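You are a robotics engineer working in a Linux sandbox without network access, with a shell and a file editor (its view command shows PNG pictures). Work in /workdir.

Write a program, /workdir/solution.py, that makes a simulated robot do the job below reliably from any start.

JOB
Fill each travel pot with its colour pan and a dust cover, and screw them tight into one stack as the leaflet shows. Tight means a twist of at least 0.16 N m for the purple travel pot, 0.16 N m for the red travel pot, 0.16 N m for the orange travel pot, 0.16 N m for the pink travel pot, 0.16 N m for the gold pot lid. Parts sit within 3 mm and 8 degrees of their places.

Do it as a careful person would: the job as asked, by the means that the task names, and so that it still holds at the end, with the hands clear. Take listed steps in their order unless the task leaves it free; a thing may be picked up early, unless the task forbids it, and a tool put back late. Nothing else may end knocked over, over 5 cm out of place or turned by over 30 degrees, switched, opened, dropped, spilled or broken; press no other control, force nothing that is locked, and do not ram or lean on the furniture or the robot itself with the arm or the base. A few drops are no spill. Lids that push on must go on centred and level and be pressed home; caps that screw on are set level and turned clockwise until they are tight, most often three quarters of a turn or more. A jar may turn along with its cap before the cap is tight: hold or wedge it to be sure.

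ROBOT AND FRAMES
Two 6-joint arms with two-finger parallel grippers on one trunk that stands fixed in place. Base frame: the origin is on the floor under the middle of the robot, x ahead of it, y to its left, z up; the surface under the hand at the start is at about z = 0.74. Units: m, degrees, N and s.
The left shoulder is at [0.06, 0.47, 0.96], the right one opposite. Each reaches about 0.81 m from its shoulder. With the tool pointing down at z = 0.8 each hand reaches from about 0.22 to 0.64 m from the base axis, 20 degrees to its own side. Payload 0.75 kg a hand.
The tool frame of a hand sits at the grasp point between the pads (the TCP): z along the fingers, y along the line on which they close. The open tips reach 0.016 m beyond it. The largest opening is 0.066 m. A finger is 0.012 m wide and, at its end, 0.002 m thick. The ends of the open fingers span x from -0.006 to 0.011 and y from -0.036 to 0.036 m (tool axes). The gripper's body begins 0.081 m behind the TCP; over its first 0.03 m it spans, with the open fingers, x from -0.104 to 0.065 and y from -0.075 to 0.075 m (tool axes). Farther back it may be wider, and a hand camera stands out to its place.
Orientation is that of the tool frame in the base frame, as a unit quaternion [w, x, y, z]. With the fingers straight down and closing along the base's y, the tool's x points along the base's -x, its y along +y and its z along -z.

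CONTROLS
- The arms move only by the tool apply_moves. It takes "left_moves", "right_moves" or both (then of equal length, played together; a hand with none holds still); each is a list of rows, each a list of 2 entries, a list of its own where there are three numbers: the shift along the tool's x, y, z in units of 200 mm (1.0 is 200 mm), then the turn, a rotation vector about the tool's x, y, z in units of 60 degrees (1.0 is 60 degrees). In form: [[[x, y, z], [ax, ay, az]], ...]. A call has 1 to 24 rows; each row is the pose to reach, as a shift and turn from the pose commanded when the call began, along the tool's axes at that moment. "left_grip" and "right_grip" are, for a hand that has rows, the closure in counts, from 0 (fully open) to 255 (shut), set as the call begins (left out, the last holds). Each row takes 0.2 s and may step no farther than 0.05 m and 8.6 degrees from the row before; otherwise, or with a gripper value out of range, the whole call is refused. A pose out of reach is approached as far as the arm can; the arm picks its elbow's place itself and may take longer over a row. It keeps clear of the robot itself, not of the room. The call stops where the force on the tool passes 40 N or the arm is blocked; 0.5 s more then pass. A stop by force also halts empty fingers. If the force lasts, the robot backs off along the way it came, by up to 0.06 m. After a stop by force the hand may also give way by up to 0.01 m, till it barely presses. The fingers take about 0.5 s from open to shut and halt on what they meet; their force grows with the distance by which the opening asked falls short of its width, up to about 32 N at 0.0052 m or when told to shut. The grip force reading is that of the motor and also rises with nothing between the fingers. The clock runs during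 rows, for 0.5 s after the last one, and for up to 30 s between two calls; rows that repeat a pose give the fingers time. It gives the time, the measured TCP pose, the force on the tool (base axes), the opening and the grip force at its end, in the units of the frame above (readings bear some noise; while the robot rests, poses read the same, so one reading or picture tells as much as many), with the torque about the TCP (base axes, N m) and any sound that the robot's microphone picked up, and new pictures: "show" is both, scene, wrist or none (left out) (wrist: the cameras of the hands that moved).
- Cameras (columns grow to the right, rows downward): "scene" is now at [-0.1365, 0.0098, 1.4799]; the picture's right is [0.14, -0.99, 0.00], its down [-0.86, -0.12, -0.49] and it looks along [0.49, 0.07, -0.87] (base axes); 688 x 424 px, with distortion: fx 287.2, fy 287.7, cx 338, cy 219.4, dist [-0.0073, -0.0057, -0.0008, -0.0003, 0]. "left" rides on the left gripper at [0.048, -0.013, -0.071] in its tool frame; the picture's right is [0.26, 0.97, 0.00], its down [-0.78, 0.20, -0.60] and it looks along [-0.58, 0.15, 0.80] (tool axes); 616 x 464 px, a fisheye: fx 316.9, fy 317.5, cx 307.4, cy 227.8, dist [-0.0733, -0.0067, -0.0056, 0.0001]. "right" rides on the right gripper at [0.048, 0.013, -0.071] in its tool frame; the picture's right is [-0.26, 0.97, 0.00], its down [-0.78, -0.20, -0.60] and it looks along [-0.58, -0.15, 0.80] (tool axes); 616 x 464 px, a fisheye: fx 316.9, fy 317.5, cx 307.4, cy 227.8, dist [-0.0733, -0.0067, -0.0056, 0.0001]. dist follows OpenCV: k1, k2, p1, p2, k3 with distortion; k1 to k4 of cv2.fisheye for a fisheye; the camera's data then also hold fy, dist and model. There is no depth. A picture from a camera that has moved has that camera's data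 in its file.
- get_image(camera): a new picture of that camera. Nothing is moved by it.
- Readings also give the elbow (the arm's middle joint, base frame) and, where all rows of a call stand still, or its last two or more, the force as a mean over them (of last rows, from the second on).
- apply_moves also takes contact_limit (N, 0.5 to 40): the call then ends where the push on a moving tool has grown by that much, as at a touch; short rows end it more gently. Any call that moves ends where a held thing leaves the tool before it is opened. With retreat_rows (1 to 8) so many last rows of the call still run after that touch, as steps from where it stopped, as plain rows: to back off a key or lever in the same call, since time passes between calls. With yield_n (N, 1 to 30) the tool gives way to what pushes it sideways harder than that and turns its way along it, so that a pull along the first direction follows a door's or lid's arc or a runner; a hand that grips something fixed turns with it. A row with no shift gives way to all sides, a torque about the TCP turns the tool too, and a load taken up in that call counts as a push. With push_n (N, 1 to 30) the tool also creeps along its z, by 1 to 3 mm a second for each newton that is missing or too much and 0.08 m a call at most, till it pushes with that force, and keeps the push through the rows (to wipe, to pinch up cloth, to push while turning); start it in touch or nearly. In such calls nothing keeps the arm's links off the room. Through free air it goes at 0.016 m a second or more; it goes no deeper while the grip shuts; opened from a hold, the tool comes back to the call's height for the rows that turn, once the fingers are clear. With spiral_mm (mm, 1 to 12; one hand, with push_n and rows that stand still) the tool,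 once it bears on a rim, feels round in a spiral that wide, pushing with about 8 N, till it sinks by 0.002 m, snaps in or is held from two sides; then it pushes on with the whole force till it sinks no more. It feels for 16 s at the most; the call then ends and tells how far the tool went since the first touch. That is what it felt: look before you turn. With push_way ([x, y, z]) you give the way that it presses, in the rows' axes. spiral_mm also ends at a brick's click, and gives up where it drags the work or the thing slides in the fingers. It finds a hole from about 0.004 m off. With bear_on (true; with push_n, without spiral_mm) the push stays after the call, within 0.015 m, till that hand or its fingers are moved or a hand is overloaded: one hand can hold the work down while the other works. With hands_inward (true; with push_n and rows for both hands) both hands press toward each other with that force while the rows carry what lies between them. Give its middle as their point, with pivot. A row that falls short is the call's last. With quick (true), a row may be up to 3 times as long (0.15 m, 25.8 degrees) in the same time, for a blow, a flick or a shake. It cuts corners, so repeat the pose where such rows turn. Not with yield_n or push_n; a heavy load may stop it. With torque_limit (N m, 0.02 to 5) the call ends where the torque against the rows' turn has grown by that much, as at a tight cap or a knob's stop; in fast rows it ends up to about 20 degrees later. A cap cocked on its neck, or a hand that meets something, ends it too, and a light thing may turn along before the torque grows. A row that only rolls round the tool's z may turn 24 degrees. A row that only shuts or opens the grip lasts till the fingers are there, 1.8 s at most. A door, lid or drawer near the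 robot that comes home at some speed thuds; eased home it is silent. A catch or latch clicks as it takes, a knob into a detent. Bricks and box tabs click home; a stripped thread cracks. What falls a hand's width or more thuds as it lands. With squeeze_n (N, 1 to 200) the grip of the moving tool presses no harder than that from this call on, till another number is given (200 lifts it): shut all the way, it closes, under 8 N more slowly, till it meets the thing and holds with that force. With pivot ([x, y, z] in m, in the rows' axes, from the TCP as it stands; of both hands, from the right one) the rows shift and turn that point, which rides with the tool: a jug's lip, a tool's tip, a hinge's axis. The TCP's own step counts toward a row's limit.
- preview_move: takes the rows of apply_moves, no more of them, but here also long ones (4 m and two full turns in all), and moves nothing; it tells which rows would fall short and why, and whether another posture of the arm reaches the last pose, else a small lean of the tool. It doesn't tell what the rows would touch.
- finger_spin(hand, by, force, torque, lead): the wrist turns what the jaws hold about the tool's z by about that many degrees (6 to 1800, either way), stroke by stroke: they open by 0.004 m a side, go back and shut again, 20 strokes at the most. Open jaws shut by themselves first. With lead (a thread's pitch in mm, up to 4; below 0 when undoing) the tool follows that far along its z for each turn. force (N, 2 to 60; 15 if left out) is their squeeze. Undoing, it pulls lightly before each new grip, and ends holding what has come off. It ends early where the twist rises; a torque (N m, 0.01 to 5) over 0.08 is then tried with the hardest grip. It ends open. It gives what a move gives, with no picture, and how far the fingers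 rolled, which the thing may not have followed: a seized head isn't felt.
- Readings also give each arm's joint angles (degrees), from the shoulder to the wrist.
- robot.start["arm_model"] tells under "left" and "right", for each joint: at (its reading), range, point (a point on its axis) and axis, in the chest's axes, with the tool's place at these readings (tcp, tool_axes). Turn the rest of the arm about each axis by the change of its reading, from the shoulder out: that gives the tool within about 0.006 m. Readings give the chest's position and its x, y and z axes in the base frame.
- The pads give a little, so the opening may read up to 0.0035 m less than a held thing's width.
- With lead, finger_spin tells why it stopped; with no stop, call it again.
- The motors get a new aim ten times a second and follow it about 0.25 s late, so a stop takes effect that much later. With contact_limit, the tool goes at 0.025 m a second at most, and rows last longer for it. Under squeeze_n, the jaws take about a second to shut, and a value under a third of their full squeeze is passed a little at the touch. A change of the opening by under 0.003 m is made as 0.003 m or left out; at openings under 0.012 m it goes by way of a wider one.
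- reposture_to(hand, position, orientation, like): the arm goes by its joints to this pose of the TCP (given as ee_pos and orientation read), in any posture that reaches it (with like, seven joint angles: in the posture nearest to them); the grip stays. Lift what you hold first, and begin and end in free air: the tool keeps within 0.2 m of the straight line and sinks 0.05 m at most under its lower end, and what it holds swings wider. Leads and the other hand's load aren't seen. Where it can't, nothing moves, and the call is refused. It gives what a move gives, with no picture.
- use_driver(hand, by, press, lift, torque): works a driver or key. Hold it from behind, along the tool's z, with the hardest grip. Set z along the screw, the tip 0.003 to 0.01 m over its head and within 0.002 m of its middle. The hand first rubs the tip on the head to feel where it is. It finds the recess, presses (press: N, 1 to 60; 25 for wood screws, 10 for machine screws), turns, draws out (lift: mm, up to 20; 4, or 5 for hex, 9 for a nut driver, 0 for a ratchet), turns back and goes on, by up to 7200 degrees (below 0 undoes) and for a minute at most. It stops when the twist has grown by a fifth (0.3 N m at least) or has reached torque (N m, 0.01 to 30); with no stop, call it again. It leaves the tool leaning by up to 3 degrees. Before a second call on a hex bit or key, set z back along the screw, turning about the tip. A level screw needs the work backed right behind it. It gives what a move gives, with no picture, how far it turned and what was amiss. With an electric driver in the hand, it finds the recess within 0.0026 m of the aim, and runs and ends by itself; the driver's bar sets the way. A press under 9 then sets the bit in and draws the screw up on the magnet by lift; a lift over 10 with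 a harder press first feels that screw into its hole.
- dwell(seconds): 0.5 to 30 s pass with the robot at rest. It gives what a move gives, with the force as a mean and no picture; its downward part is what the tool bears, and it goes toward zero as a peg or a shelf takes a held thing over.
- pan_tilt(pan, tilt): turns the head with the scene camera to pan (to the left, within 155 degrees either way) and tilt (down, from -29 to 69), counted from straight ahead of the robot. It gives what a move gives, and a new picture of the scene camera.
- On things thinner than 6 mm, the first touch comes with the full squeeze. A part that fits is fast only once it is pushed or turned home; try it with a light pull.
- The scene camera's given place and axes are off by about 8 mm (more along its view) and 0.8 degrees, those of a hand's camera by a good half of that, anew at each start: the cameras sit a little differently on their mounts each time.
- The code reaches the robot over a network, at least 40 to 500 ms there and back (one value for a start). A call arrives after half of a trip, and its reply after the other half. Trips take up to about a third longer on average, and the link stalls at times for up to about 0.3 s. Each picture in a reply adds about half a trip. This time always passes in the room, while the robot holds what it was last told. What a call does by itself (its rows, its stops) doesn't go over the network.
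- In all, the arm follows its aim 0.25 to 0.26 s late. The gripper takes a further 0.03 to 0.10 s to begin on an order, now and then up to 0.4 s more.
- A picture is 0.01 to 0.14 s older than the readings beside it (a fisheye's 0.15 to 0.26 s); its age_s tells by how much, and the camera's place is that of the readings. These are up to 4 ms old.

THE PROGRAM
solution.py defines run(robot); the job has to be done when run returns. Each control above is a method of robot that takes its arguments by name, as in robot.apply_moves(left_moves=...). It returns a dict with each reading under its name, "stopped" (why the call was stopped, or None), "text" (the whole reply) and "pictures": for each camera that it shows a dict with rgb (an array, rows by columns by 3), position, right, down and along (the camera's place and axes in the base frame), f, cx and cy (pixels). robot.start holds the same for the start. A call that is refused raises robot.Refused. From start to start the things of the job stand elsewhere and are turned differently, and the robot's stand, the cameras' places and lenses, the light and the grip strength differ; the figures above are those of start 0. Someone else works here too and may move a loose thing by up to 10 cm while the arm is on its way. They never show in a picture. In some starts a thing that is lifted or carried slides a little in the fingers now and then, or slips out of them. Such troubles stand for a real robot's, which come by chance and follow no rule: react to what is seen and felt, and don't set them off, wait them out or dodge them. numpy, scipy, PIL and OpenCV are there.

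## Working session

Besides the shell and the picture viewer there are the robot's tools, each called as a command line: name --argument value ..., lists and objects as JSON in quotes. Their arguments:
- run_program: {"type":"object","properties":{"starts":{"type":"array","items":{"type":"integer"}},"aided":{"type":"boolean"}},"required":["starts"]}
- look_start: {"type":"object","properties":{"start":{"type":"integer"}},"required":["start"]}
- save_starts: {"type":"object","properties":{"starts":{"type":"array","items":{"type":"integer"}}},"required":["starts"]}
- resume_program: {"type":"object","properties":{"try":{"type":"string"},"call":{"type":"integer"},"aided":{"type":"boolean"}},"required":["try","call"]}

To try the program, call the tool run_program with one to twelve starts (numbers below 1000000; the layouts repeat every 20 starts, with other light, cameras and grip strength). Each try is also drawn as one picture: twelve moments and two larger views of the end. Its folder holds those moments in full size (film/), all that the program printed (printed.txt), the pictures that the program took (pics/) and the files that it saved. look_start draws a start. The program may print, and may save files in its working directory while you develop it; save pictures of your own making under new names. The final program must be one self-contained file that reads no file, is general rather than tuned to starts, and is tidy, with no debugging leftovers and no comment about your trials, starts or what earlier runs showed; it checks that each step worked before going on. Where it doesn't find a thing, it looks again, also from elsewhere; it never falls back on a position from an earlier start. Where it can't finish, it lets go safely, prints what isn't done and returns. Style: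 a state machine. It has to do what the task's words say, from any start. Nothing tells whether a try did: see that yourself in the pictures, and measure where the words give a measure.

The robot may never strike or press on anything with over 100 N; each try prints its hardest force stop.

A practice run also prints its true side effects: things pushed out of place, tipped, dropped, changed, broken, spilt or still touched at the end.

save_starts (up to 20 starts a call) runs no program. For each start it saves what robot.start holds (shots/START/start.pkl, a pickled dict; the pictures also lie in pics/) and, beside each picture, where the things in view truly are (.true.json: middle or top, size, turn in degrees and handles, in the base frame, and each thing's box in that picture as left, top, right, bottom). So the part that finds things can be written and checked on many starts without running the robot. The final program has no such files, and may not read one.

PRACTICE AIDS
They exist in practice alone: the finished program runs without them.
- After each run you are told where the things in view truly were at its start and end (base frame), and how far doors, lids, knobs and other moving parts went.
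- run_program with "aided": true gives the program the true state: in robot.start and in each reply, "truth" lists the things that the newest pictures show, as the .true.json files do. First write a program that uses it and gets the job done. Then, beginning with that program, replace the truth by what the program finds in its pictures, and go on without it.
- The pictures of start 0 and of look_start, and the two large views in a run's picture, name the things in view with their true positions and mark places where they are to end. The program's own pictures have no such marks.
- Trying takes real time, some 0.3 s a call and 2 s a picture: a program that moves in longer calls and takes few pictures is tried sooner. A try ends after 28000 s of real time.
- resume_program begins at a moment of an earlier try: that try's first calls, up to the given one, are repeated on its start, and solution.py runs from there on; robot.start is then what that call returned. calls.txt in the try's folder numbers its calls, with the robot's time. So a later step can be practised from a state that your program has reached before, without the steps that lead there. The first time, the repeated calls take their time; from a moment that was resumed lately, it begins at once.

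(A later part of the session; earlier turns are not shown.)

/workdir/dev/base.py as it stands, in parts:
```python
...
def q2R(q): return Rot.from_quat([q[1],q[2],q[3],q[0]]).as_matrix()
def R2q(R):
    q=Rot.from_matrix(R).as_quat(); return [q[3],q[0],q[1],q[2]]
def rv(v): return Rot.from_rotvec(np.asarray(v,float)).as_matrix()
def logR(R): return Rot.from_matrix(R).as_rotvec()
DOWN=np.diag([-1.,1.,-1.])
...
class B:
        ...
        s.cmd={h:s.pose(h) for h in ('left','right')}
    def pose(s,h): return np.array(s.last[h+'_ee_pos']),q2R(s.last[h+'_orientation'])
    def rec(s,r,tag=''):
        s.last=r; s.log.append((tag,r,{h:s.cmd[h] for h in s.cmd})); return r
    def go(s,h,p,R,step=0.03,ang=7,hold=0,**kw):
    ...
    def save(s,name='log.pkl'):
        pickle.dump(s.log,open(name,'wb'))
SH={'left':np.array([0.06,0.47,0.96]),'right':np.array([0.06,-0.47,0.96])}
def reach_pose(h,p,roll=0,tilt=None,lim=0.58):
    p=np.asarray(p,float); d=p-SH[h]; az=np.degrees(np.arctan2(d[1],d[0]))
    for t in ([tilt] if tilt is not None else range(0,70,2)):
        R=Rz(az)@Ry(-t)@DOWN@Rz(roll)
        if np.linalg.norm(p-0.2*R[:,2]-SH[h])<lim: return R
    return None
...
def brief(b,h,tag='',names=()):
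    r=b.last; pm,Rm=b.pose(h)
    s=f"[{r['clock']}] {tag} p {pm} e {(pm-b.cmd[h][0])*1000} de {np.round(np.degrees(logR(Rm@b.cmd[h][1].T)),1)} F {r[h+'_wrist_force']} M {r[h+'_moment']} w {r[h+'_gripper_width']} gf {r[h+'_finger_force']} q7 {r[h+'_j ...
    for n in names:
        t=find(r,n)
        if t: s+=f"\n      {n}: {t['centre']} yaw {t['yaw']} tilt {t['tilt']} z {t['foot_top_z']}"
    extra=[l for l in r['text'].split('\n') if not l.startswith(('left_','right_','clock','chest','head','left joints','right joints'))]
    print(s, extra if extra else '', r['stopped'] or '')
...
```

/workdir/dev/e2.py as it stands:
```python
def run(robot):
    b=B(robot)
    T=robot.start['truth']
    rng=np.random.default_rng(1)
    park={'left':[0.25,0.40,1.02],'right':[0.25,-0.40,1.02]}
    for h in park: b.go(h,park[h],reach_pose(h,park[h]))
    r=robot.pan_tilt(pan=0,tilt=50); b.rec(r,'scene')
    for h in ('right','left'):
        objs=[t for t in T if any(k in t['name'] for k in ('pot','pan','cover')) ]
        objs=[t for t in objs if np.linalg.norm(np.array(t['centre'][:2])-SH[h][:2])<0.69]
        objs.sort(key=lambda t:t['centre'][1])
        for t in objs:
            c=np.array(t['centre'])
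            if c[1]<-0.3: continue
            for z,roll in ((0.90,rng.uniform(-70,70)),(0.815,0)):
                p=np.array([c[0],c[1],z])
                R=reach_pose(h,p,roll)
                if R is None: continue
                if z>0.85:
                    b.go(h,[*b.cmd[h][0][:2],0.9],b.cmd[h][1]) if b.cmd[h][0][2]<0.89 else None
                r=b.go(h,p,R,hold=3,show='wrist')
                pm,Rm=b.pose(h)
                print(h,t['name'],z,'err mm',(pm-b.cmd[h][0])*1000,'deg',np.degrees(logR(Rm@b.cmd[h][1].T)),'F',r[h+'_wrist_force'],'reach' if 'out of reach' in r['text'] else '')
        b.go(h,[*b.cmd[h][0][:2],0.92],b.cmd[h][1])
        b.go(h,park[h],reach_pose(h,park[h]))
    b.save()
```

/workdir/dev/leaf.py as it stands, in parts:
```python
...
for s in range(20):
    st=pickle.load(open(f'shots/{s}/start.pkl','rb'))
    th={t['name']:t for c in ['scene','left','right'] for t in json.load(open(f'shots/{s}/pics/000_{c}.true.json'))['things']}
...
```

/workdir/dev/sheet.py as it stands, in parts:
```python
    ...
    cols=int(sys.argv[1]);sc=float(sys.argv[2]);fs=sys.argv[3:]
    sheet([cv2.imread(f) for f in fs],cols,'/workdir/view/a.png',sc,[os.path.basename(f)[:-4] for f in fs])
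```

resume_program --try "runs/005_start1" --call 50 --aided true

```text
start 1: the program ran to its end; ended at 101 s after 25 calls; force stops 0; side effects: none; picture: runs/006_start1/film.png
truly, at the start (base frame, m): black balm pot middle [0.333, -0.113, 0.756], turned 122.0 degrees; purple colour pan middle [0.607, 0.036, 0.745], turned -15.0 degrees; dust cover middle [0.66, -0.095, 0.745], turned 35.0 degrees; red colour pan middle [0.345, 0.083, 0.745], turned -162.0 degrees; dust cover middle [0.568, -0.051, 0.745], turned -90.0 degrees; orange colour pan middle [0.552, -0.131, 0.745], turned -5.0 degrees; dust cover middle [0.376, -0.342, 0.745], turned -83.0 degrees; pink colour pan middle [0.454, -0.28, 0.745], turned 142.0 degrees; dust cover middle [0.344, -0.257, 0.745], turned 16.0 degrees; purple travel pot middle [0.475, -0.154, 0.756], turned -106.0 degrees; red travel pot middle [0.359, 0.001, 0.756], turned 175.0 degrees; orange travel pot middle [0.63, -0.19, 0.756], turned -85.0 degrees; pink travel pot middle [0.447, 0.068, 0.756], turned 173.0 degrees; gold pot lid middle [0.449, -0.073, 0.746], turned -124.0 degrees; micellar water bottle middle [0.378, -0.47, 0.791], turned -90.0 degrees; white bottle cap middle [0.448, -0.47, 0.749], turned -90.0 degrees
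truly, at the end (base frame, m): black balm pot middle [0.378, -0.184, 0.756], turned -143.0 degrees; purple colour pan middle [0.607, 0.036, 0.745], turned -15.0 degrees; dust cover middle [0.66, -0.095, 0.745], turned 35.0 degrees; red colour pan middle [0.345, 0.083, 0.745], turned -162.0 degrees; dust cover middle [0.568, -0.051, 0.745], turned -90.0 degrees; orange colour pan middle [0.552, -0.131, 0.745], turned -5.0 degrees; dust cover middle [0.376, -0.342, 0.745], turned -83.0 degrees; pink colour pan middle [0.454, -0.28, 0.745], turned 142.0 degrees; dust cover middle [0.344, -0.257, 0.745], turned 16.0 degrees; purple travel pot middle [0.378, -0.184, 0.784], turned -144.0 degrees; red travel pot middle [0.359, 0.001, 0.756], turned 175.0 degrees; orange travel pot middle [0.63, -0.19, 0.756], turned -85.0 degrees; pink travel pot middle [0.447, 0.068, 0.756], turned 173.0 degrees; gold pot lid middle [0.449, -0.073, 0.746], turned -124.0 degrees; micellar water bottle middle [0.378, -0.47, 0.791], turned -90.0 degrees; white bottle cap middle [0.448, -0.47, 0.749], turned -90.0 degrees
0. 0.] F [1.2, 1.5, 2.9] M [-0.08, -0.01, 0.05] w 0.0656 gf 0.0 q7 149.1  
[85.8] back p [ 0.3361 -0.1152  0.7613] e [0. 0. 0.] de [0. 0. 0.] F [-1.9, -1.6, 2.1] M [0.13, 0.0, -0.04] w 0.0656 gf 0.1 q7 -165.0  
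[88.1] shut p [ 0.336  -0.1153  0.7611] e [0. 0. 0.] de [0. 0. 0.] F [-2.1, -2.3, 2.9] M [0.15, -0.14, 0.06] w 0.0 gf 18.6 q7 -165.4
      purple travel: [0.378, -0.184, 0.784] yaw -144.0 tilt 0 z [0.769, 0.8]
      black balm: [0.378, -0.184, 0.756] yaw -143.0 tilt 0 z [0.74, 0.771]  
[89.9] turn p [ 0.337  -0.1161  0.7558] e [0. 0. 0.] de [0. 0. 0.] F [-3.6, -6.5, 11.2] M [0.12, -0.08, 0.01] w 0.0 gf 18.6 q7 -121.2
      purple travel: [0.378, -0.184, 0.784] yaw -144.0 tilt 0 z [0.769, 0.8]
      black balm: [0.378, -0.184, 0.756] yaw -143.0 tilt 0 z [0.74, 0.771]  
[91.8] turn p [ 0.34   -0.1136  0.7561] e [0. 0. 0.] de [0. 0. 0.] F [-0.2, -1.2, 12.7] M [-0.33, 0.04, 0.12] w 0.0 gf 19.0 q7 -76.1
      purple travel: [0.378, -0.184, 0.784] yaw -144.0 tilt 0 z [0.769, 0.8]
      black balm: [0.378, -0.184, 0.756] yaw -143.0 tilt 0 z [0.74, 0.771]  
[93.7] turn p [ 0.346  -0.1134  0.7564] e [0. 0. 0.] de [0. 0. 0.] F [2.6, -1.5, 12.1] M [-0.1, 0.05, 0.0] w 0.0 gf 18.7 q7 -30.9
      purple travel: [0.378, -0.184, 0.784] yaw -144.0 tilt 0 z [0.769, 0.8]
      black balm: [0.378, -0.184, 0.756] yaw -143.0 tilt 0 z [0.74, 0.771]  
[95.6] turn p [ 0.3501 -0.117   0.7565] e [0. 0. 0.] de [0. 0. 0.] F [2.1, -5.3, 12.9] M [0.2, -0.06, 0.02] w 0.0 gf 18.9 q7 14.2
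      purple travel: [0.378, -0.184, 0.784] yaw -144.0 tilt 0 z [0.769, 0.8]
      black balm: [0.378, -0.184, 0.756] yaw -143.0 tilt 0 z [0.74, 0.771]  
[97.5] turn p [ 0.3516 -0.1218  0.7562] e [0. 0. 0.] de [0. 0. 0.] F [0.8, -6.8, 13.8] M [0.23, -0.01, 0.01] w 0.0 gf 19.0 q7 59.0
      purple travel: [0.378, -0.184, 0.784] yaw -144.0 tilt 0 z [0.769, 0.8]
      black balm: [0.378, -0.184, 0.756] yaw -143.0 tilt 0 z [0.74, 0.771]  
[99.3] turn p [ 0.3503 -0.1224  0.7558] e [0. 0. 0.] de [0. 0. 0.] F [1.7, -5.4, 11.4] M [-0.21, 0.11, 0.01] w 0.0 gf 18.7 q7 104.4
      purple travel: [0.378, -0.184, 0.784] yaw -144.0 tilt 0 z [0.769, 0.8]
      black balm: [0.378, -0.184, 0.756] yaw -143.0 tilt 0 z [0.74, 0.771]  
[101.3] turn p [ 0.3514 -0.1217  0.7559] e [0. 0. 0.] de [0. 0. 0.] F [2.0, -6.7, 16.1] M [0.02, -0.02, -0.02] w 0.0 gf 18.9 q7 149.3
      purple travel: [0.378, -0.184, 0.784] yaw -144.0 tilt 0 z [0.769, 0.8]
      black balm: [0.378, -0.184, 0.756] yaw -143.0 tilt 0 z [0.74, 0.771]
```

```bash
cd /workdir; d=$(ls -d runs/*/ | tail -1); echo $d; cat $d/printed.txt | head -42 | cut -c1-330
```

```text
runs/006_start1/
[53.8] turn p [ 0.3386 -0.1125  0.7915] e [0. 0. 0.] de [0. 0. 0.] F [-2.3, -3.5, 14.2] M [-0.39, -0.11, 0.1] w 0.0488 gf 24.3 q7 58.9
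      purple travel: [0.337, -0.109, 0.785] yaw -150.0 tilt 1 z [0.769, 0.802]
      black balm: [0.337, -0.108, 0.756] yaw 116.0 tilt 1 z [0.74, 0.773]  
[55.7] turn p [ 0.3387 -0.1116  0.7912] e [0. 0. 0.] de [0. 0. 0.] F [-1.8, -3.6, 18.3] M [-0.52, 0.25, 0.07] w 0.0488 gf 24.1 q7 103.8
      purple travel: [0.337, -0.108, 0.785] yaw 165.0 tilt 1 z [0.769, 0.801]
      black balm: [0.337, -0.108, 0.756] yaw 116.0 tilt 1 z [0.74, 0.772]  
[57.7] turn p [ 0.3402 -0.1111  0.7905] e [0. 0. 0.] de [0. 0. 0.] F [-1.4, -2.1, 14.3] M [-0.19, -0.1, 0.04] w 0.0488 gf 23.8 q7 149.2
      purple travel: [0.338, -0.108, 0.784] yaw 120.0 tilt 1 z [0.768, 0.801]
      black balm: [0.337, -0.108, 0.756] yaw 115.0 tilt 1 z [0.74, 0.772]  
[59.2] open p [ 0.3368 -0.1137  0.7811] e [0. 0. 0.] de [0. 0. 0.] F [0.3, 1.5, 2.1] M [0.05, -0.1, 0.08] w 0.0658 gf 0.0 q7 149.5  
[64.4] back p [ 0.3359 -0.1158  0.779 ] e [0. 0. 0.] de [0. 0. 0.] F [-1.9, -2.3, 1.8] M [0.1, 0.0, -0.09] w 0.0658 gf 0.0 q7 -164.9  
[66.0] shut p [ 0.336  -0.1159  0.7788] e [0. 0. 0.] de [0. 0. 0.] F [-1.8, -3.9, 3.2] M [0.13, -0.18, 0.01] w 0.0486 gf 23.8 q7 -165.4
      purple travel: [0.339, -0.108, 0.784] yaw 119.0 tilt 0 z [0.769, 0.8]
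      black balm: [0.339, -0.108, 0.756] yaw 115.0 tilt 0 z [0.74, 0.771]  
[67.9] turn p [ 0.343  -0.1117  0.7781] e [0. 0. 0.] de [0. 0. 0.] F [-1.3, -2.5, 15.2] M [-0.26, -0.02, 0.11] w 0.0488 gf 24.1 q7 -121.3
      purple travel: [0.348, -0.109, 0.784] yaw 75.0 tilt 1 z [0.768, 0.8]
      black balm: [0.348, -0.108, 0.756] yaw 71.0 tilt 1 z [0.74, 0.772]  
[69.8] turn p [ 0.3444 -0.1126  0.7777] e [0. 0. 0.] de [0. 0. 0.] F [1.0, -3.7, 17.0] M [-0.2, 0.12, 0.07] w 0.0486 gf 23.7 q7 -76.3
      purple travel: [0.346, -0.115, 0.784] yaw 29.0 tilt 0 z [0.768, 0.8]
      black balm: [0.346, -0.115, 0.756] yaw 24.0 tilt 0 z [0.74, 0.772]  
[71.6] turn p [ 0.3431 -0.1121  0.7768] e [0. 0. 0.] de [0. 0. 0.] F [-0.2, -2.2, 15.6] M [-0.12, -0.01, 0.13] w 0.0482 gf 23.5 q7 -31.5
      purple travel: [0.34, -0.116, 0.784] yaw -17.0 tilt 0 z [0.768, 0.8]
      black balm: [0.34, -0.116, 0.756] yaw -22.0 tilt 0 z [0.74, 0.771]  
[73.5] turn p [ 0.3433 -0.112   0.776 ] e [0. 0. 0.] de [0. 0. 0.] F [0.1, -2.8, 17.2] M [-0.45, 0.02, 0.07] w 0.048 gf 22.7 q7 13.4
      purple travel: [0.335, -0.113, 0.784] yaw -63.0 tilt 1 z [0.768, 0.801]
      black balm: [0.335, -0.113, 0.756] yaw -67.0 tilt 1 z [0.74, 0.772]  
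[75.4] turn p [ 0.3458 -0.1144  0.7751] e [0. 0. 0.] de [0. 0. 0.] F [1.6, -1.9, 13.9] M [-0.25, 0.09, 0.07] w 0.048 gf 22.3 q7 58.7
      purple travel: [0.335, -0.109, 0.785] yaw -109.0 tilt 1 z [0.768, 0.801]
      black balm: [0.335, -0.109, 0.756] yaw -112.0 tilt 1 z [0.74, 0.772]  
[77.3] turn p [ 0.3459 -0.114   0.7742] e [0. 0. 0.] de [0. 0. 0.] F [1.3, -1.9, 15.1] M [0.01, 0.14, 0.12] w 0.048 gf 22.6 q7 103.6
      purple travel: [0.338, -0.103, 0.784] yaw -156.0 tilt 0 z [0.768, 0.8]
      black balm: [0.338, -0.103, 0.756] yaw -157.0 tilt 0 z [0.74, 0.772]  
[79.2] turn p [ 0.3419 -0.1102  0.7727] e [0. 0. 0.] de [0. 0. 0.] F [0.8, 0.0, 16.6] M [-0.15, 0.06, 0.15] w 0.0476 gf 22.4 q7 148.7
      purple travel: [0.341, -0.097, 0.784] yaw 158.0 tilt 0 z [0.768, 0.8]
      black balm: [0.341, -0.097, 0.756] yaw 159.0 tilt 0 z [0.74, 0.771]  
[80.6] open p [ 0.3378 -0.1144  0.7636] e [0. 0. 0.] de [0. 0. 0.] F [1.2, 1.5, 2.9] M [-0.08, -0.01, 0.05] w 0.0656 gf 0.0 q7 149.1  
[85.8] back p [ 0.3361 -0.1152  0.7613] e [0. 0. 0.] de [0. 0. 0.] F [-1.9, -1.6, 2.1] M [0.13, 0.0, -0.04] w 0.0656 gf 0.1 q7 -165.0  
[88.1] shut p [ 0.336  -0.1153  0.7611] e [0. 0. 0.] de [0. 0. 0.] F [-2.1, -2.3, 2.9] M [0.15, -0.14, 0.06] w 0.0 gf 18.6 q7 -165.4
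      purple travel: [0.378, -0.184, 0.784] yaw -144.0 tilt 0 z [0.769, 0.8]
      black balm: [0.378, -0.184, 0.756] yaw -143.0 tilt 0 z [0.74, 0.771]  
[89.9] turn p [ 0.337  -0.1161  0.7558] e [0. 0. 0.] de [0. 0. 0.] F [-3.6, -6.5, 11.2] M [0.12, -0.08, 0.01] w 0.0 gf 18.6 q7 -121.2
      purple travel: [0.378, -0.184, 0.784] yaw -144.0 tilt 0 z [0.769, 0.8]
```

```bash
cd /workdir; cat > dev/kin.py <<'E'
from base import *
IDX=[0,1,3,4,5,6]
class Arm:
    def __init__(s,start,h):
        m=start['arm_model'][h]; s.h=h
        s.at=np.radians(m['at'])[IDX]; s.ax=np.array(m['axis'])[IDX]; s.ax/=np.linalg.norm(s.ax,axis=1)[:,None]
        s.pt=np.array(m['point'])[IDX]+[0,0,0.96]; s.tcp=np.array(m['tcp'])+[0,0,0.96]
        u,_,vt=np.linalg.svd(np.array(m['tool_axes']).T); s.R0=u@vt
    def fk(s,q):
        R=np.eye(3);t=np.zeros(3);A=[];P=[]
        for a,p,d in zip(s.ax,s.pt,q-s.at):
            A.append(R@a);P.append(R@p+t)
            r=rv(a*d); t=t+R@(p-r@p); R=R@r
        p=R@s.tcp+t
        A=np.array(A);P=np.array(P)
        J=np.vstack([np.cross(A,p-P).T,A.T])
        return p,R@s.R0,J,A,P
    def ik(s,p,R,q):
        q=np.array(q,float)
        for i in range(30):
            a,b,J,_,_=s.fk(q); e=np.r_[p-a,logR(R@b.T)]
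            q=q+np.linalg.solve(J.T@J+1e-8*np.eye(6),J.T@e)
            if np.abs(e).max()<1e-8: break
        return q
E
cat > dev/a1.py <<'E'
import sys; sys.path.insert(0,'dev')
from kin import *
st=pickle.load(open('shots/0/start.pkl','rb'))
for h in ('left','right'):
    A=Arm(st,h); p,R,J,ax,P=A.fk(np.zeros(6)); print(h,p,R,ax,P,sep='\n')
X=[];Y=[];H=[]
for run,s in (('004',0),('004',5),('005',1)):
    st=pickle.load(open(f'shots/{s}/start.pkl','rb'))
    L=pickle.load(open(f'runs/{run}_start{s}/log.pkl','rb'))
    for h in ('right','left'):
        A=Arm(st,h); prev=None
        for tag,r,c in L:
            if tag!='go' or 'out of reach' in r['text']: continue
            qr=np.radians(r[h+'_joint angles'])[IDX]
            q=A.ik(np.array(r[h+'_ee_pos']),q2R(r[h+'_orientation']),qr)
            qc=A.ik(*c[h],qr)
            if prev is not None and np.abs(qc-prev).max()<1e-6: continue
            J=A.fk(q)[2]; tau=J.T@np.r_[r[h+'_wrist_force'],r[h+'_moment']]
            if prev is not None and h+'_mean force' in r or run=='005' and prev is not None:
                X.append(qc-q);Y.append(tau);H.append(np.r_[qc-prev,q-qr,int(run),s])
            prev=qc
X=np.array(X);Y=np.array(Y);H=np.array(H)
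print('ik-read',np.degrees(H[:,6:12].std(0)),np.degrees(H[:,6:12].mean(0)))
for j in range(6):
    a=np.polyfit(X[:,j],Y[:,j],1); print(j,a,np.std(Y[:,j]-np.polyval(a,X[:,j])))
import matplotlib; matplotlib.use('Agg'); import matplotlib.pyplot as plt
f,a=plt.subplots(2,6,figsize=(20,8))
for j in range(6):
    a[0,j].scatter(np.degrees(X[:,j]),Y[:,j],c=H[:,13],s=8)
    a[1,j].scatter(np.clip(np.degrees(H[:,j]),-15,15),np.degrees(X[:,j]),c=H[:,13],s=8);a[1,j].grid()
plt.tight_layout();plt.savefig('view/a.png',dpi=80)
E
python3 dev/a1.py
```

```text
left
[0.1193 0.47   1.7597]
[[ 1.      0.0008 -0.0009]
 [-0.0008  1.     -0.0001]
 [ 0.0009  0.0001  1.    ]]
[[ 0.      0.     -1.    ]
 [-0.      1.      0.    ]
 [-0.      1.     -0.    ]
 [ 0.0001  0.0001 -1.    ]
 [-0.0001  1.      0.0001]
 [ 0.0001  0.0001 -1.    ]]
[[0.06   0.47   0.912 ]
 [0.06   0.47   0.96  ]
 [0.1195 0.47   1.26  ]
 [0.1194 0.47   1.46  ]
 [0.1194 0.47   1.56  ]
 [0.1193 0.47   1.6648]]
right
[ 0.1194 -0.47    1.7597]
[[ 1.     -0.0007 -0.0008]
 [ 0.0007  1.     -0.    ]
 [ 0.0008  0.      1.    ]]
[[ 0.      0.      1.    ]
 [ 0.      1.      0.    ]
 [ 0.      1.      0.    ]
 [-0.     -0.      1.    ]
 [ 0.0001  1.      0.    ]
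 [ 0.     -0.      1.    ]]
[[ 0.06   -0.47    0.9119]
 [ 0.06   -0.47    0.96  ]
 [ 0.1196 -0.47    1.26  ]
 [ 0.1195 -0.47    1.46  ]
 [ 0.1196 -0.47    1.56  ]
 [ 0.1196 -0.47    1.6647]]
ik-read [0.0413 0.0555 0.0969 0.0648 0.0935 0.0793] [-0.0021  0.0066 -0.003  -0.011   0.0028  0.0065]
0 [-6.2964  0.0018] 0.27855701663699217
1 [-27.0994  -0.3055] 1.241847031114833
2 [-101.7439    0.573 ] 2.313417089653587
3 [-2.2439 -0.0123] 0.11415457872606573
4 [-51.5025  -0.2247] 1.8661224075173244
5 [-2.1269 -0.0071] 0.038080070946711946Traceback (most recent call last):
  File "/workdir/dev/a1.py", line 26, in <module>
    import matplotlib; matplotlib.use('Agg'); import matplotlib.pyplot as plt
    ^^^^^^^^^^^^^^^^^
ModuleNotFoundError: No module named 'matplotlib'
```

```bash
cd /workdir; cat > dev/plot.py <<'E'
import numpy as np,cv2
COL=[(200,0,0),(0,0,220),(0,150,0),(0,150,220),(200,0,200),(150,150,0),(0,0,0),(120,120,120)]
def panel(series,title='',W=330,H=280,line=False,ylim=None,xlim=None):
    im=np.full((H,W,3),255,np.uint8)
    xs=np.concatenate([np.asarray(s[0],float) for s in series]);ys=np.concatenate([np.asarray(s[1],float) for s in series])
    x0,x1=xlim or (np.nanmin(xs),np.nanmax(xs));y0,y1=ylim or (np.nanmin(ys),np.nanmax(ys))
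    if x1==x0:x1+=1
    if y1==y0:y1+=1
    fx=lambda x:int(45+(x-x0)/(x1-x0)*(W-55)); fy=lambda y:int(H-22-(y-y0)/(y1-y0)*(H-44))
    def ticks(a,b):
        st=10**np.floor(np.log10((b-a)/3)); st*= 5 if (b-a)/st>20 else 2 if (b-a)/st>8 else 1
        return np.arange(np.ceil(a/st),np.floor(b/st)+1)*st
    for t in ticks(x0,x1):
        cv2.line(im,(fx(t),20),(fx(t),H-20),(150,)*3 if abs(t)<1e-12 else (225,)*3);cv2.putText(im,f'{t:.4g}',(fx(t)-10,H-6),0,0.35,(0,0,0))
    for t in ticks(y0,y1):
        cv2.line(im,(42,fy(t)),(W-8,fy(t)),(150,)*3 if abs(t)<1e-12 else (225,)*3);cv2.putText(im,f'{t:.4g}',(2,fy(t)+4),0,0.35,(0,0,0))
    for k,s in enumerate(series):
        pts=[(fx(x),fy(y)) for x,y in zip(*s[:2]) if np.isfinite(x) and np.isfinite(y)]
        for p in pts: cv2.circle(im,p,2,COL[k%8],-1)
        if line and len(pts)>1: cv2.polylines(im,[np.array(pts,np.int32)],False,COL[k%8],1,cv2.LINE_AA)
    cv2.putText(im,title,(45,14),0,0.45,(0,0,0));return im
def grid(ps,cols,out='/workdir/view/a.png'):
    while len(ps)%cols: ps=ps+[ps[0]*0+255]
    cv2.imwrite(out,np.vstack([np.hstack(ps[i:i+cols]) for i in range(0,len(ps),cols)]))
E
sed -i '/^import matplotlib/,$d' dev/a1.py; cat >> dev/a1.py <<'E'
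from plot import *
ps=[]
S=(0,5,1)
for j in range(6): ps.append(panel([(np.degrees(X[H[:,13]==s,j]),Y[H[:,13]==s,j]) for s in S],f'j{j} tau vs cmd-q',W=300))
for j in range(6): ps.append(panel([(np.clip(np.degrees(H[H[:,13]==s,j]),-15,15),np.degrees(X[H[:,13]==s,j])) for s in S],f'j{j} cmd-q vs step',W=300))
for j in range(6): ps.append(panel([(np.clip(np.degrees(H[H[:,13]==s,j]),-15,15),(Y[H[:,13]==s,j])) for s in S],f'j{j} tau vs step',W=300))
grid(ps,6)
E
python3 dev/a1.py >/dev/null
```

```text
(no output)
```

View /workdir/view/a.png

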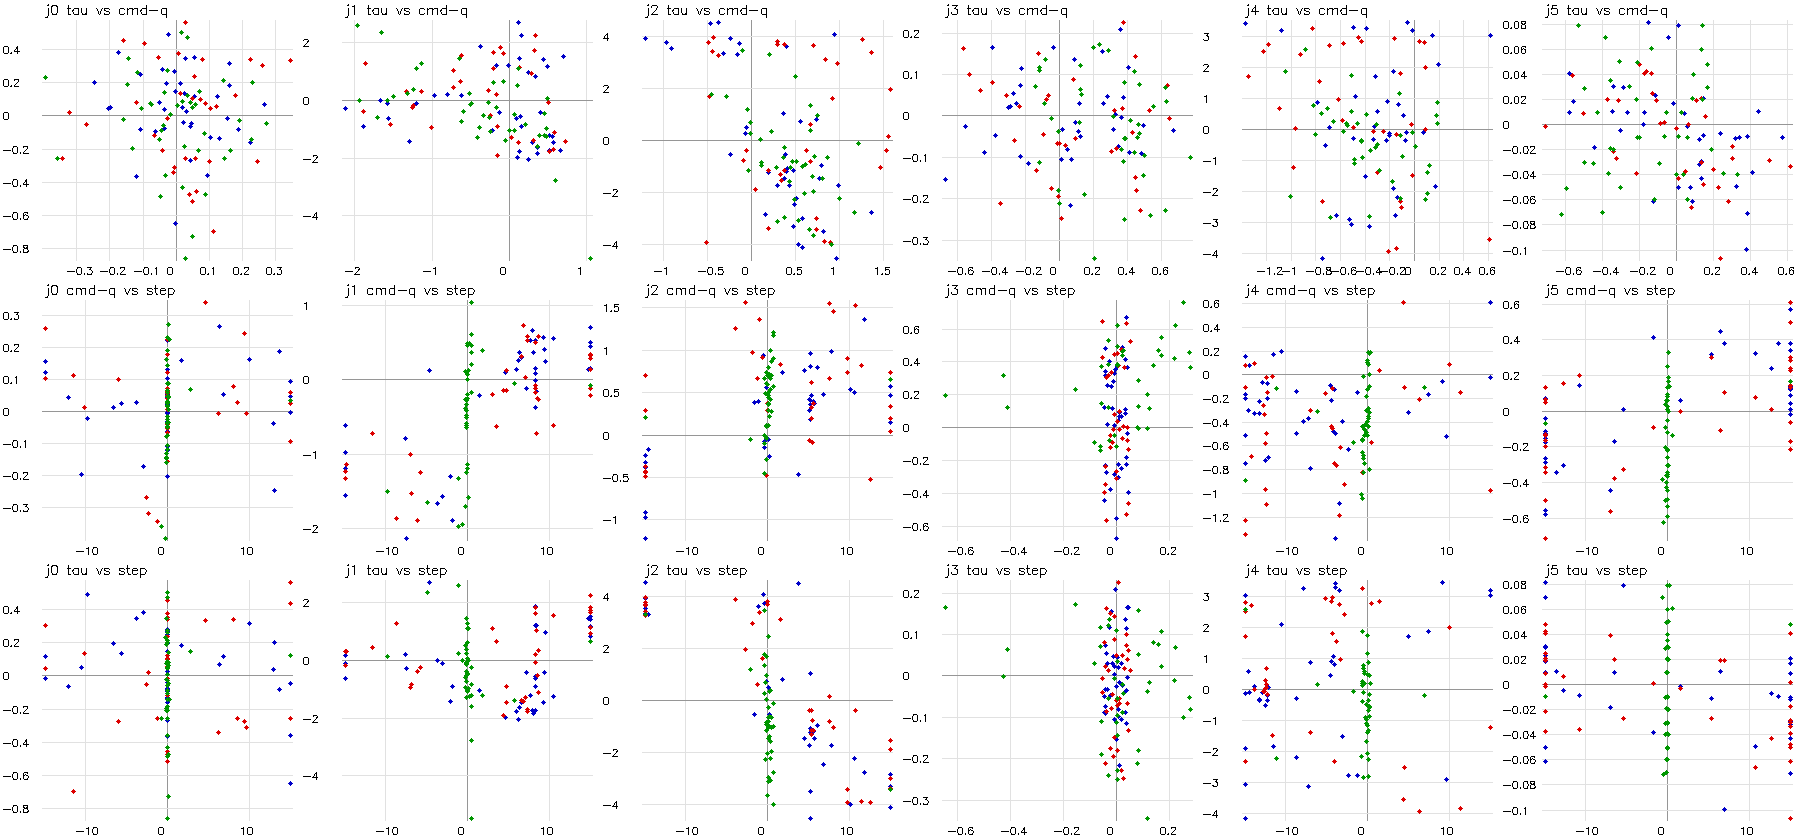

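```bash
cd /workdir; cat > dev/e5.py <<'E'
def run(robot):
    b=B(robot); h='right'
    b.go('left',[0.25,0.40,1.02],DOWN)
    for p,t in (([0.38,-0.12,0.88],0),([0.58,-0.10,0.88],25)):
        p=np.array(p); R=reach_pose(h,p,0,t)
        r=robot.reposture_to(hand=h,position=list(p),orientation=R2q(R)); b.cmd[h]=(p,R); b.rec(r,'rep'); brief(b,h,'rep')
        for d in (0.5,0.5,1,2,4,8):
            b.rec(robot.dwell(seconds=d),'dwell'); brief(b,h,'dwell')
        rad=p-SH[h]; rad[2]=0; rad/=np.linalg.norm(rad); tan=np.cross([0,0,1],rad)
        for name,u in (('z',np.array([0,0,-1.])),('rad',-rad),('tan',tan)):
            for k in list(range(1,13))+list(range(11,-8,-1))+list(range(-6,1)):
                b.go(h,p+u*0.002*k,R); b.log[-1]=(name,)+b.log[-1][1:]
        for d in (0.5,0.5,1,2,4,8):
            b.rec(robot.dwell(seconds=d),'dwell'); brief(b,h,'dwell')
        b.go(h,p+[0,0,0.04],R)
        for d in (0.5,0.5,1,2,4,8):
            b.rec(robot.dwell(seconds=d),'dwell'); brief(b,h,'dwell up')
    print(b.last['text'])
    b.save()
E
cat dev/base.py dev/e5.py > solution.py
```

```text
(no output)
```

run_program --starts '[1]'

```text
start 1: the program ran to its end; ended at 311 s after 269 calls; force stops 0; side effects: none; picture: runs/007_start1/film.png
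truly, at the start (base frame, m): black balm pot middle [0.333, -0.113, 0.756], turned 122.0 degrees; purple colour pan middle [0.607, 0.036, 0.745], turned -15.0 degrees; dust cover middle [0.66, -0.095, 0.745], turned 35.0 degrees; red colour pan middle [0.345, 0.083, 0.745], turned -162.0 degrees; dust cover middle [0.568, -0.051, 0.745], turned -90.0 degrees; orange colour pan middle [0.552, -0.131, 0.745], turned -5.0 degrees; dust cover middle [0.376, -0.342, 0.745], turned -83.0 degrees; pink colour pan middle [0.454, -0.28, 0.745], turned 142.0 degrees; dust cover middle [0.344, -0.257, 0.745], turned 16.0 degrees; purple travel pot middle [0.475, -0.154, 0.756], turned -106.0 degrees; red travel pot middle [0.359, 0.001, 0.756], turned 175.0 degrees; orange travel pot middle [0.63, -0.19, 0.756], turned -85.0 degrees; pink travel pot middle [0.447, 0.068, 0.756], turned 173.0 degrees; gold pot lid middle [0.449, -0.073, 0.746], turned -124.0 degrees; micellar water bottle middle [0.378, -0.47, 0.791], turned -90.0 degrees; white bottle cap middle [0.448, -0.47, 0.749], turned -90.0 degrees
truly, at the end (base frame, m): black balm pot middle [0.333, -0.113, 0.756], turned 122.0 degrees; purple colour pan middle [0.607, 0.036, 0.745], turned -15.0 degrees; dust cover middle [0.66, -0.095, 0.745], turned 35.0 degrees; red colour pan middle [0.345, 0.083, 0.745], turned -162.0 degrees; dust cover middle [0.568, -0.051, 0.745], turned -90.0 degrees; orange colour pan middle [0.552, -0.131, 0.745], turned -5.0 degrees; dust cover middle [0.376, -0.342, 0.745], turned -83.0 degrees; pink colour pan middle [0.454, -0.28, 0.745], turned 142.0 degrees; dust cover middle [0.344, -0.257, 0.745], turned 16.0 degrees; purple travel pot middle [0.475, -0.154, 0.756], turned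 -106.0 degrees; red travel pot middle [0.359, 0.001, 0.756], turned 175.0 degrees; orange travel pot middle [0.63, -0.19, 0.756], turned -85.0 degrees; pink travel pot middle [0.447, 0.068, 0.756], turned 173.0 degrees; gold pot lid middle [0.449, -0.073, 0.746], turned -124.0 degrees; leaflet middle [0.81, -0.089, 0.873], turned -86.0 degrees; pink lip cream middle [0.513, 0.505, 0.773], turned -98.0 degrees
-0.2  
[272.5] dwell p [ 0.5775 -0.1042  0.8599] e [ -2.5  -4.2 -20.1] de [-1.   1.7 -0.1] F [4.5, 3.0, -1.9] M [0.03, 0.09, -0.01] w 0.066 gf 0.0 q7 -0.2  
[274.1] dwell p [ 0.5774 -0.1041  0.8601] e [ -2.6  -4.1 -19.9] de [-1.   1.7 -0.1] F [4.6, 3.0, -1.0] M [0.02, 0.1, 0.0] w 0.066 gf 0.1 q7 -0.2  
[276.7] dwell p [ 0.5772 -0.104   0.8602] e [ -2.8  -4.  -19.8] de [-1.   1.7 -0.1] F [4.1, 2.4, -1.6] M [0.02, 0.06, -0.01] w 0.066 gf 0.0 q7 -0.2  
[281.3] dwell p [ 0.5773 -0.1041  0.8609] e [ -2.7  -4.1 -19.1] de [-1.   1.7 -0.1] F [3.8, 2.3, -1.2] M [0.03, 0.06, -0.01] w 0.066 gf 0.0 q7 -0.2  
[289.9] dwell p [ 0.5771 -0.1035  0.862 ] e [ -2.9  -3.5 -18. ] de [-0.9  1.6 -0.1] F [2.7, 1.5, -0.5] M [0.02, 0.04, -0.01] w 0.066 gf 0.1 q7 -0.2  
[292.0] dwell up p [ 0.576  -0.1043  0.8887] e [ -4.   -4.3 -31.3] de [-1.5  2.6 -0. ] F [0.8, 0.7, -5.5] M [0.16, -0.2, 0.02] w 0.066 gf 0.0 q7 -0.2  
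[293.1] dwell up p [ 0.5762 -0.1044  0.8895] e [ -3.8  -4.4 -30.5] de [-1.5  2.5 -0. ] F [1.2, 1.0, -4.6] M [0.16, -0.15, -0.02] w 0.066 gf 0.0 q7 -0.2  
[294.8] dwell up p [ 0.5765 -0.1042  0.8904] e [ -3.5  -4.2 -29.6] de [-1.6  2.3 -0.1] F [1.6, 1.0, -3.7] M [0.12, -0.2, -0.03] w 0.066 gf 0.0 q7 -0.2  
[297.4] dwell up p [ 0.5767 -0.1042  0.8917] e [ -3.3  -4.2 -28.3] de [-1.4  2.3 -0. ] F [5.1, 3.5, -3.7] M [0.08, -0.12, 0.0] w 0.066 gf 0.0 q7 -0.2  
[302.0] dwell up p [ 0.577  -0.104   0.8937] e [ -3.   -4.  -26.3] de [-1.4  2.1 -0.1] F [5.7, 3.4, -1.8] M [0.09, -0.09, 0.01] w 0.066 gf 0.1 q7 -0.2  
[310.6] dwell up p [ 0.5772 -0.1035  0.8962] e [ -2.8  -3.5 -23.8] de [-1.2  2.  -0. ] F [4.4, 3.2, -1.6] M [0.01, -0.06, -0.01] w 0.066 gf 0.0 q7 -0.2  
clock: 310.6
left_ee_pos: [0.2484, 0.4006, 1.0186]
left_orientation: [0.0, -0.001, 1.0, -0.009]
left_wrist_force: [-1.0, 0.1, -0.4]
left_mean force: [0.02, 0.05, -0.06]
left_moment: [0.0, 0.01, 0.01]
left_gripper_width: 0.066
left_finger_force: 0.1
left_joint angles: [19.2, -30.0, 0.0, 126.0, 1.0, 83.7, 19.2]
left_elbow: [-0.0331, 0.5019, 1.2502]
right_ee_pos: [0.5772, -0.1035, 0.8962]
right_orientation: [0.187, -0.298, 0.934, 0.061]
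right_wrist_force: [4.4, 3.2, -1.6]
right_mean force: [4.49, 3.2, -2.4]
right_moment: [0.01, -0.06, -0.01]
right_gripper_width: 0.066
right_finger_force: 0.0
right_joint angles: [35.3, 46.9, 0.0, 51.0, 0.2, 59.5, -0.2]
right_elbow: [0.2719, -0.3199, 1.122]
chest position: [0.0001, -0.0, 0.9599]
chest axes: [[1.0, 0.0, 0.0], [0.0, 1.0, 0.0], [0.0, 0.0, 1.0]]
head pan, tilt: [-30.2, 51.1]
```

```bash
cd /workdir; d=$(ls -d runs/*/ | tail -1); echo $d; cat $d/printed.txt | head -20 | cut -c1-200
cat > dev/a2.py <<'E'
import sys; sys.path.insert(0,'dev')
from kin import *
from plot import *
st=pickle.load(open('shots/1/start.pkl','rb')); h='right'; A=Arm(st,h)
L=pickle.load(open(sys.argv[1]+'/log.pkl','rb'))
D=[];T=[]
for tag,r,c in L[1:]:
    qr=np.radians(r[h+'_joint angles'])[IDX]
    q=A.ik(np.array(r[h+'_ee_pos']),q2R(r[h+'_orientation']),qr); qc=A.ik(*c[h],qr)
    D.append(np.r_[np.degrees(q),np.degrees(qc),np.degrees(qr),r[h+'_wrist_force'],r[h+'_moment']]);T.append(tag)
D=np.array(D);T=np.array(T);n=len(D);ps=[]
for sl in (slice(0,n//2-7),slice(n//2,n-7)):
    d=D[sl];i=np.arange(len(d))
    for j in (0,1,2,4):
        ps.append(panel([(i,d[:,6+j]),(i,d[:,j]),(i,d[:,12+j])],f'j{j} cmd,ik,read',W=450,H=330,line=True))
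    ps.append(panel([(i,d[:,6+j]-d[:,j]) for j in (1,2,4)],'cmd-q 1 2 4',W=450,H=330,line=True))
    ps.append(panel([(i,d[:,6+j]-d[:,j]) for j in (0,3,5)],'cmd-q 0 3 5',W=450,H=330,line=True))
    ps.append(panel([(i,d[:,18+j]) for j in range(3)],'F',W=450,H=330,line=True))
    ps.append(panel([(i,d[:,21+j]) for j in range(3)],'M',W=450,H=330,line=True))
grid(ps,4)
E
python3 dev/a2.py $d
```

```text
runs/007_start1/
[4.3] rep p [ 0.3755 -0.1248  0.8743] e [-4.5 -4.8 -5.7] de [-1.2  1.1 -0.4] F [-6.1, -6.0, 1.4] M [-0.2, 0.15, -0.01] w 0.066 gf 0.1 q7 0.3  
[5.4] dwell p [ 0.3769 -0.1232  0.8742] e [-3.1 -3.2 -5.8] de [-0.7  0.7 -0. ] F [-2.9, -2.9, 1.9] M [-0.18, 0.21, -0.06] w 0.066 gf 0.0 q7 0.0  
[6.5] dwell p [ 0.377  -0.1232  0.8742] e [-3.  -3.2 -5.8] de [-0.7  0.7 -0. ] F [-1.8, -3.6, 0.7] M [-0.12, 0.22, -0.05] w 0.066 gf 0.1 q7 0.0  
[8.1] dwell p [ 0.3771 -0.1231  0.8741] e [-2.9 -3.1 -5.9] de [-0.7  0.7 -0. ] F [-2.2, -2.9, 1.3] M [-0.13, 0.19, -0.05] w 0.066 gf 0.1 q7 0.0  
[10.7] dwell p [ 0.3773 -0.1229  0.874 ] e [-2.7 -2.9 -6. ] de [-0.7  0.7 -0. ] F [-1.4, -2.2, 1.0] M [-0.11, 0.17, -0.04] w 0.066 gf 0.1 q7 0.0  
[15.3] dwell p [ 0.3775 -0.1228  0.8737] e [-2.5 -2.8 -6.3] de [-0.6  0.6  0.1] F [-1.7, -1.3, 1.1] M [-0.09, 0.12, -0.05] w 0.066 gf 0.0 q7 -0.1  
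[24.0] dwell p [ 0.3777 -0.1226  0.8733] e [-2.3 -2.6 -6.7] de [-0.6  0.6  0.1] F [-2.3, -1.5, 0.9] M [-0.06, 0.07, -0.03] w 0.066 gf 0.0 q7 -0.1  
[117.6] dwell p [ 0.3786 -0.124   0.8677] e [ -1.4  -4.  -12.3] de [-1.3  1.3 -0. ] F [2.8, 2.5, -1.1] M [0.06, -0.05, -0.02] w 0.066 gf 0.1 q7 -0.3  
[118.7] dwell p [ 0.3786 -0.124   0.8678] e [ -1.4  -4.  -12.2] de [-1.3  1.3 -0. ] F [2.8, 1.8, -1.8] M [-0.01, -0.02, 0.03] w 0.066 gf 0.0 q7 -0.3  
[120.3] dwell p [ 0.3785 -0.1239  0.8679] e [ -1.5  -3.9 -12.1] de [-1.2  1.3 -0. ] F [2.4, 2.5, -2.2] M [0.04, -0.04, 0.0] w 0.066 gf 0.0 q7 -0.3  
[122.9] dwell p [ 0.3784 -0.1239  0.8683] e [ -1.6  -3.9 -11.7] de [-1.2  1.2 -0. ] F [1.8, 3.1, -1.4] M [0.06, -0.04, 0.0] w 0.066 gf 0.1 q7 -0.3  
[127.5] dwell p [ 0.3783 -0.1238  0.8687] e [ -1.7  -3.8 -11.3] de [-1.2  1.2 -0. ] F [3.0, 2.6, -1.2] M [0.01, -0.03, 0.01] w 0.066 gf 0.1 q7 -0.3  
[136.1] dwell p [ 0.3782 -0.1236  0.8694] e [ -1.8  -3.6 -10.6] de [-1.1  1.1 -0. ] F [1.3, 1.3, -0.9] M [0.01, 0.03, -0.01] w 0.066 gf 0.1 q7 -0.3  
[138.2] dwell up p [ 0.377  -0.1246  0.9003] e [ -3.   -4.6 -19.7] de [-1.8  1.8 -0. ] F [0.1, -1.0, -4.9] M [0.18, -0.17, 0.0] w 0.066 gf 0.0 q7 -0.3  
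[139.3] dwell up p [ 0.3771 -0.1245  0.9008] e [ -2.9  -4.5 -19.2] de [-1.8  1.7 -0. ] F [0.5, 0.1, -5.3] M [0.18, -0.18, -0.03] w 0.066 gf 0.1 q7 -0.3  
[141.0] dwell up p [ 0.3774 -0.1245  0.9014] e [ -2.6  -4.5 -18.6] de [-1.7  1.6 -0. ] F [0.9, 2.3, -5.9] M [0.15, -0.1, -0.01] w 0.066 gf 0.2 q7 -0.3  
[143.6] dwell up p [ 0.3776 -0.1241  0.9022] e [ -2.4  -4.1 -17.8] de [-1.6  1.7 -0. ] F [1.9, 1.9, -3.1] M [0.16, -0.12, 0.04] w 0.066 gf 0.1 q7 -0.3  
[148.2] dwell up p [ 0.378  -0.1235  0.9038] e [ -2.   -3.5 -16.2] de [-1.6  1.6 -0. ] F [1.6, 1.0, -2.5] M [0.09, -0.08, 0.04] w 0.066 gf 0.1 q7 -0.3  
[156.8] dwell up p [ 0.3782 -0.1231  0.9054] e [ -1.8  -3.1 -14.6] de [-1.3  1.3  0.1] F [2.0, 2.8, -2.0] M [0.06, -0.05, 0.03] w 0.066 gf 0.1 q7 -0.3  
[158.1] rep p [ 0.5766 -0.106   0.8685] e [ -3.4  -6.  -11.5] de [-1.   1.5 -0.4] F [-8.5, -5.2, 1.4] M [-0.2, 0.15, 0.04] w 0.066 gf 0.2 q7 0.1  
```

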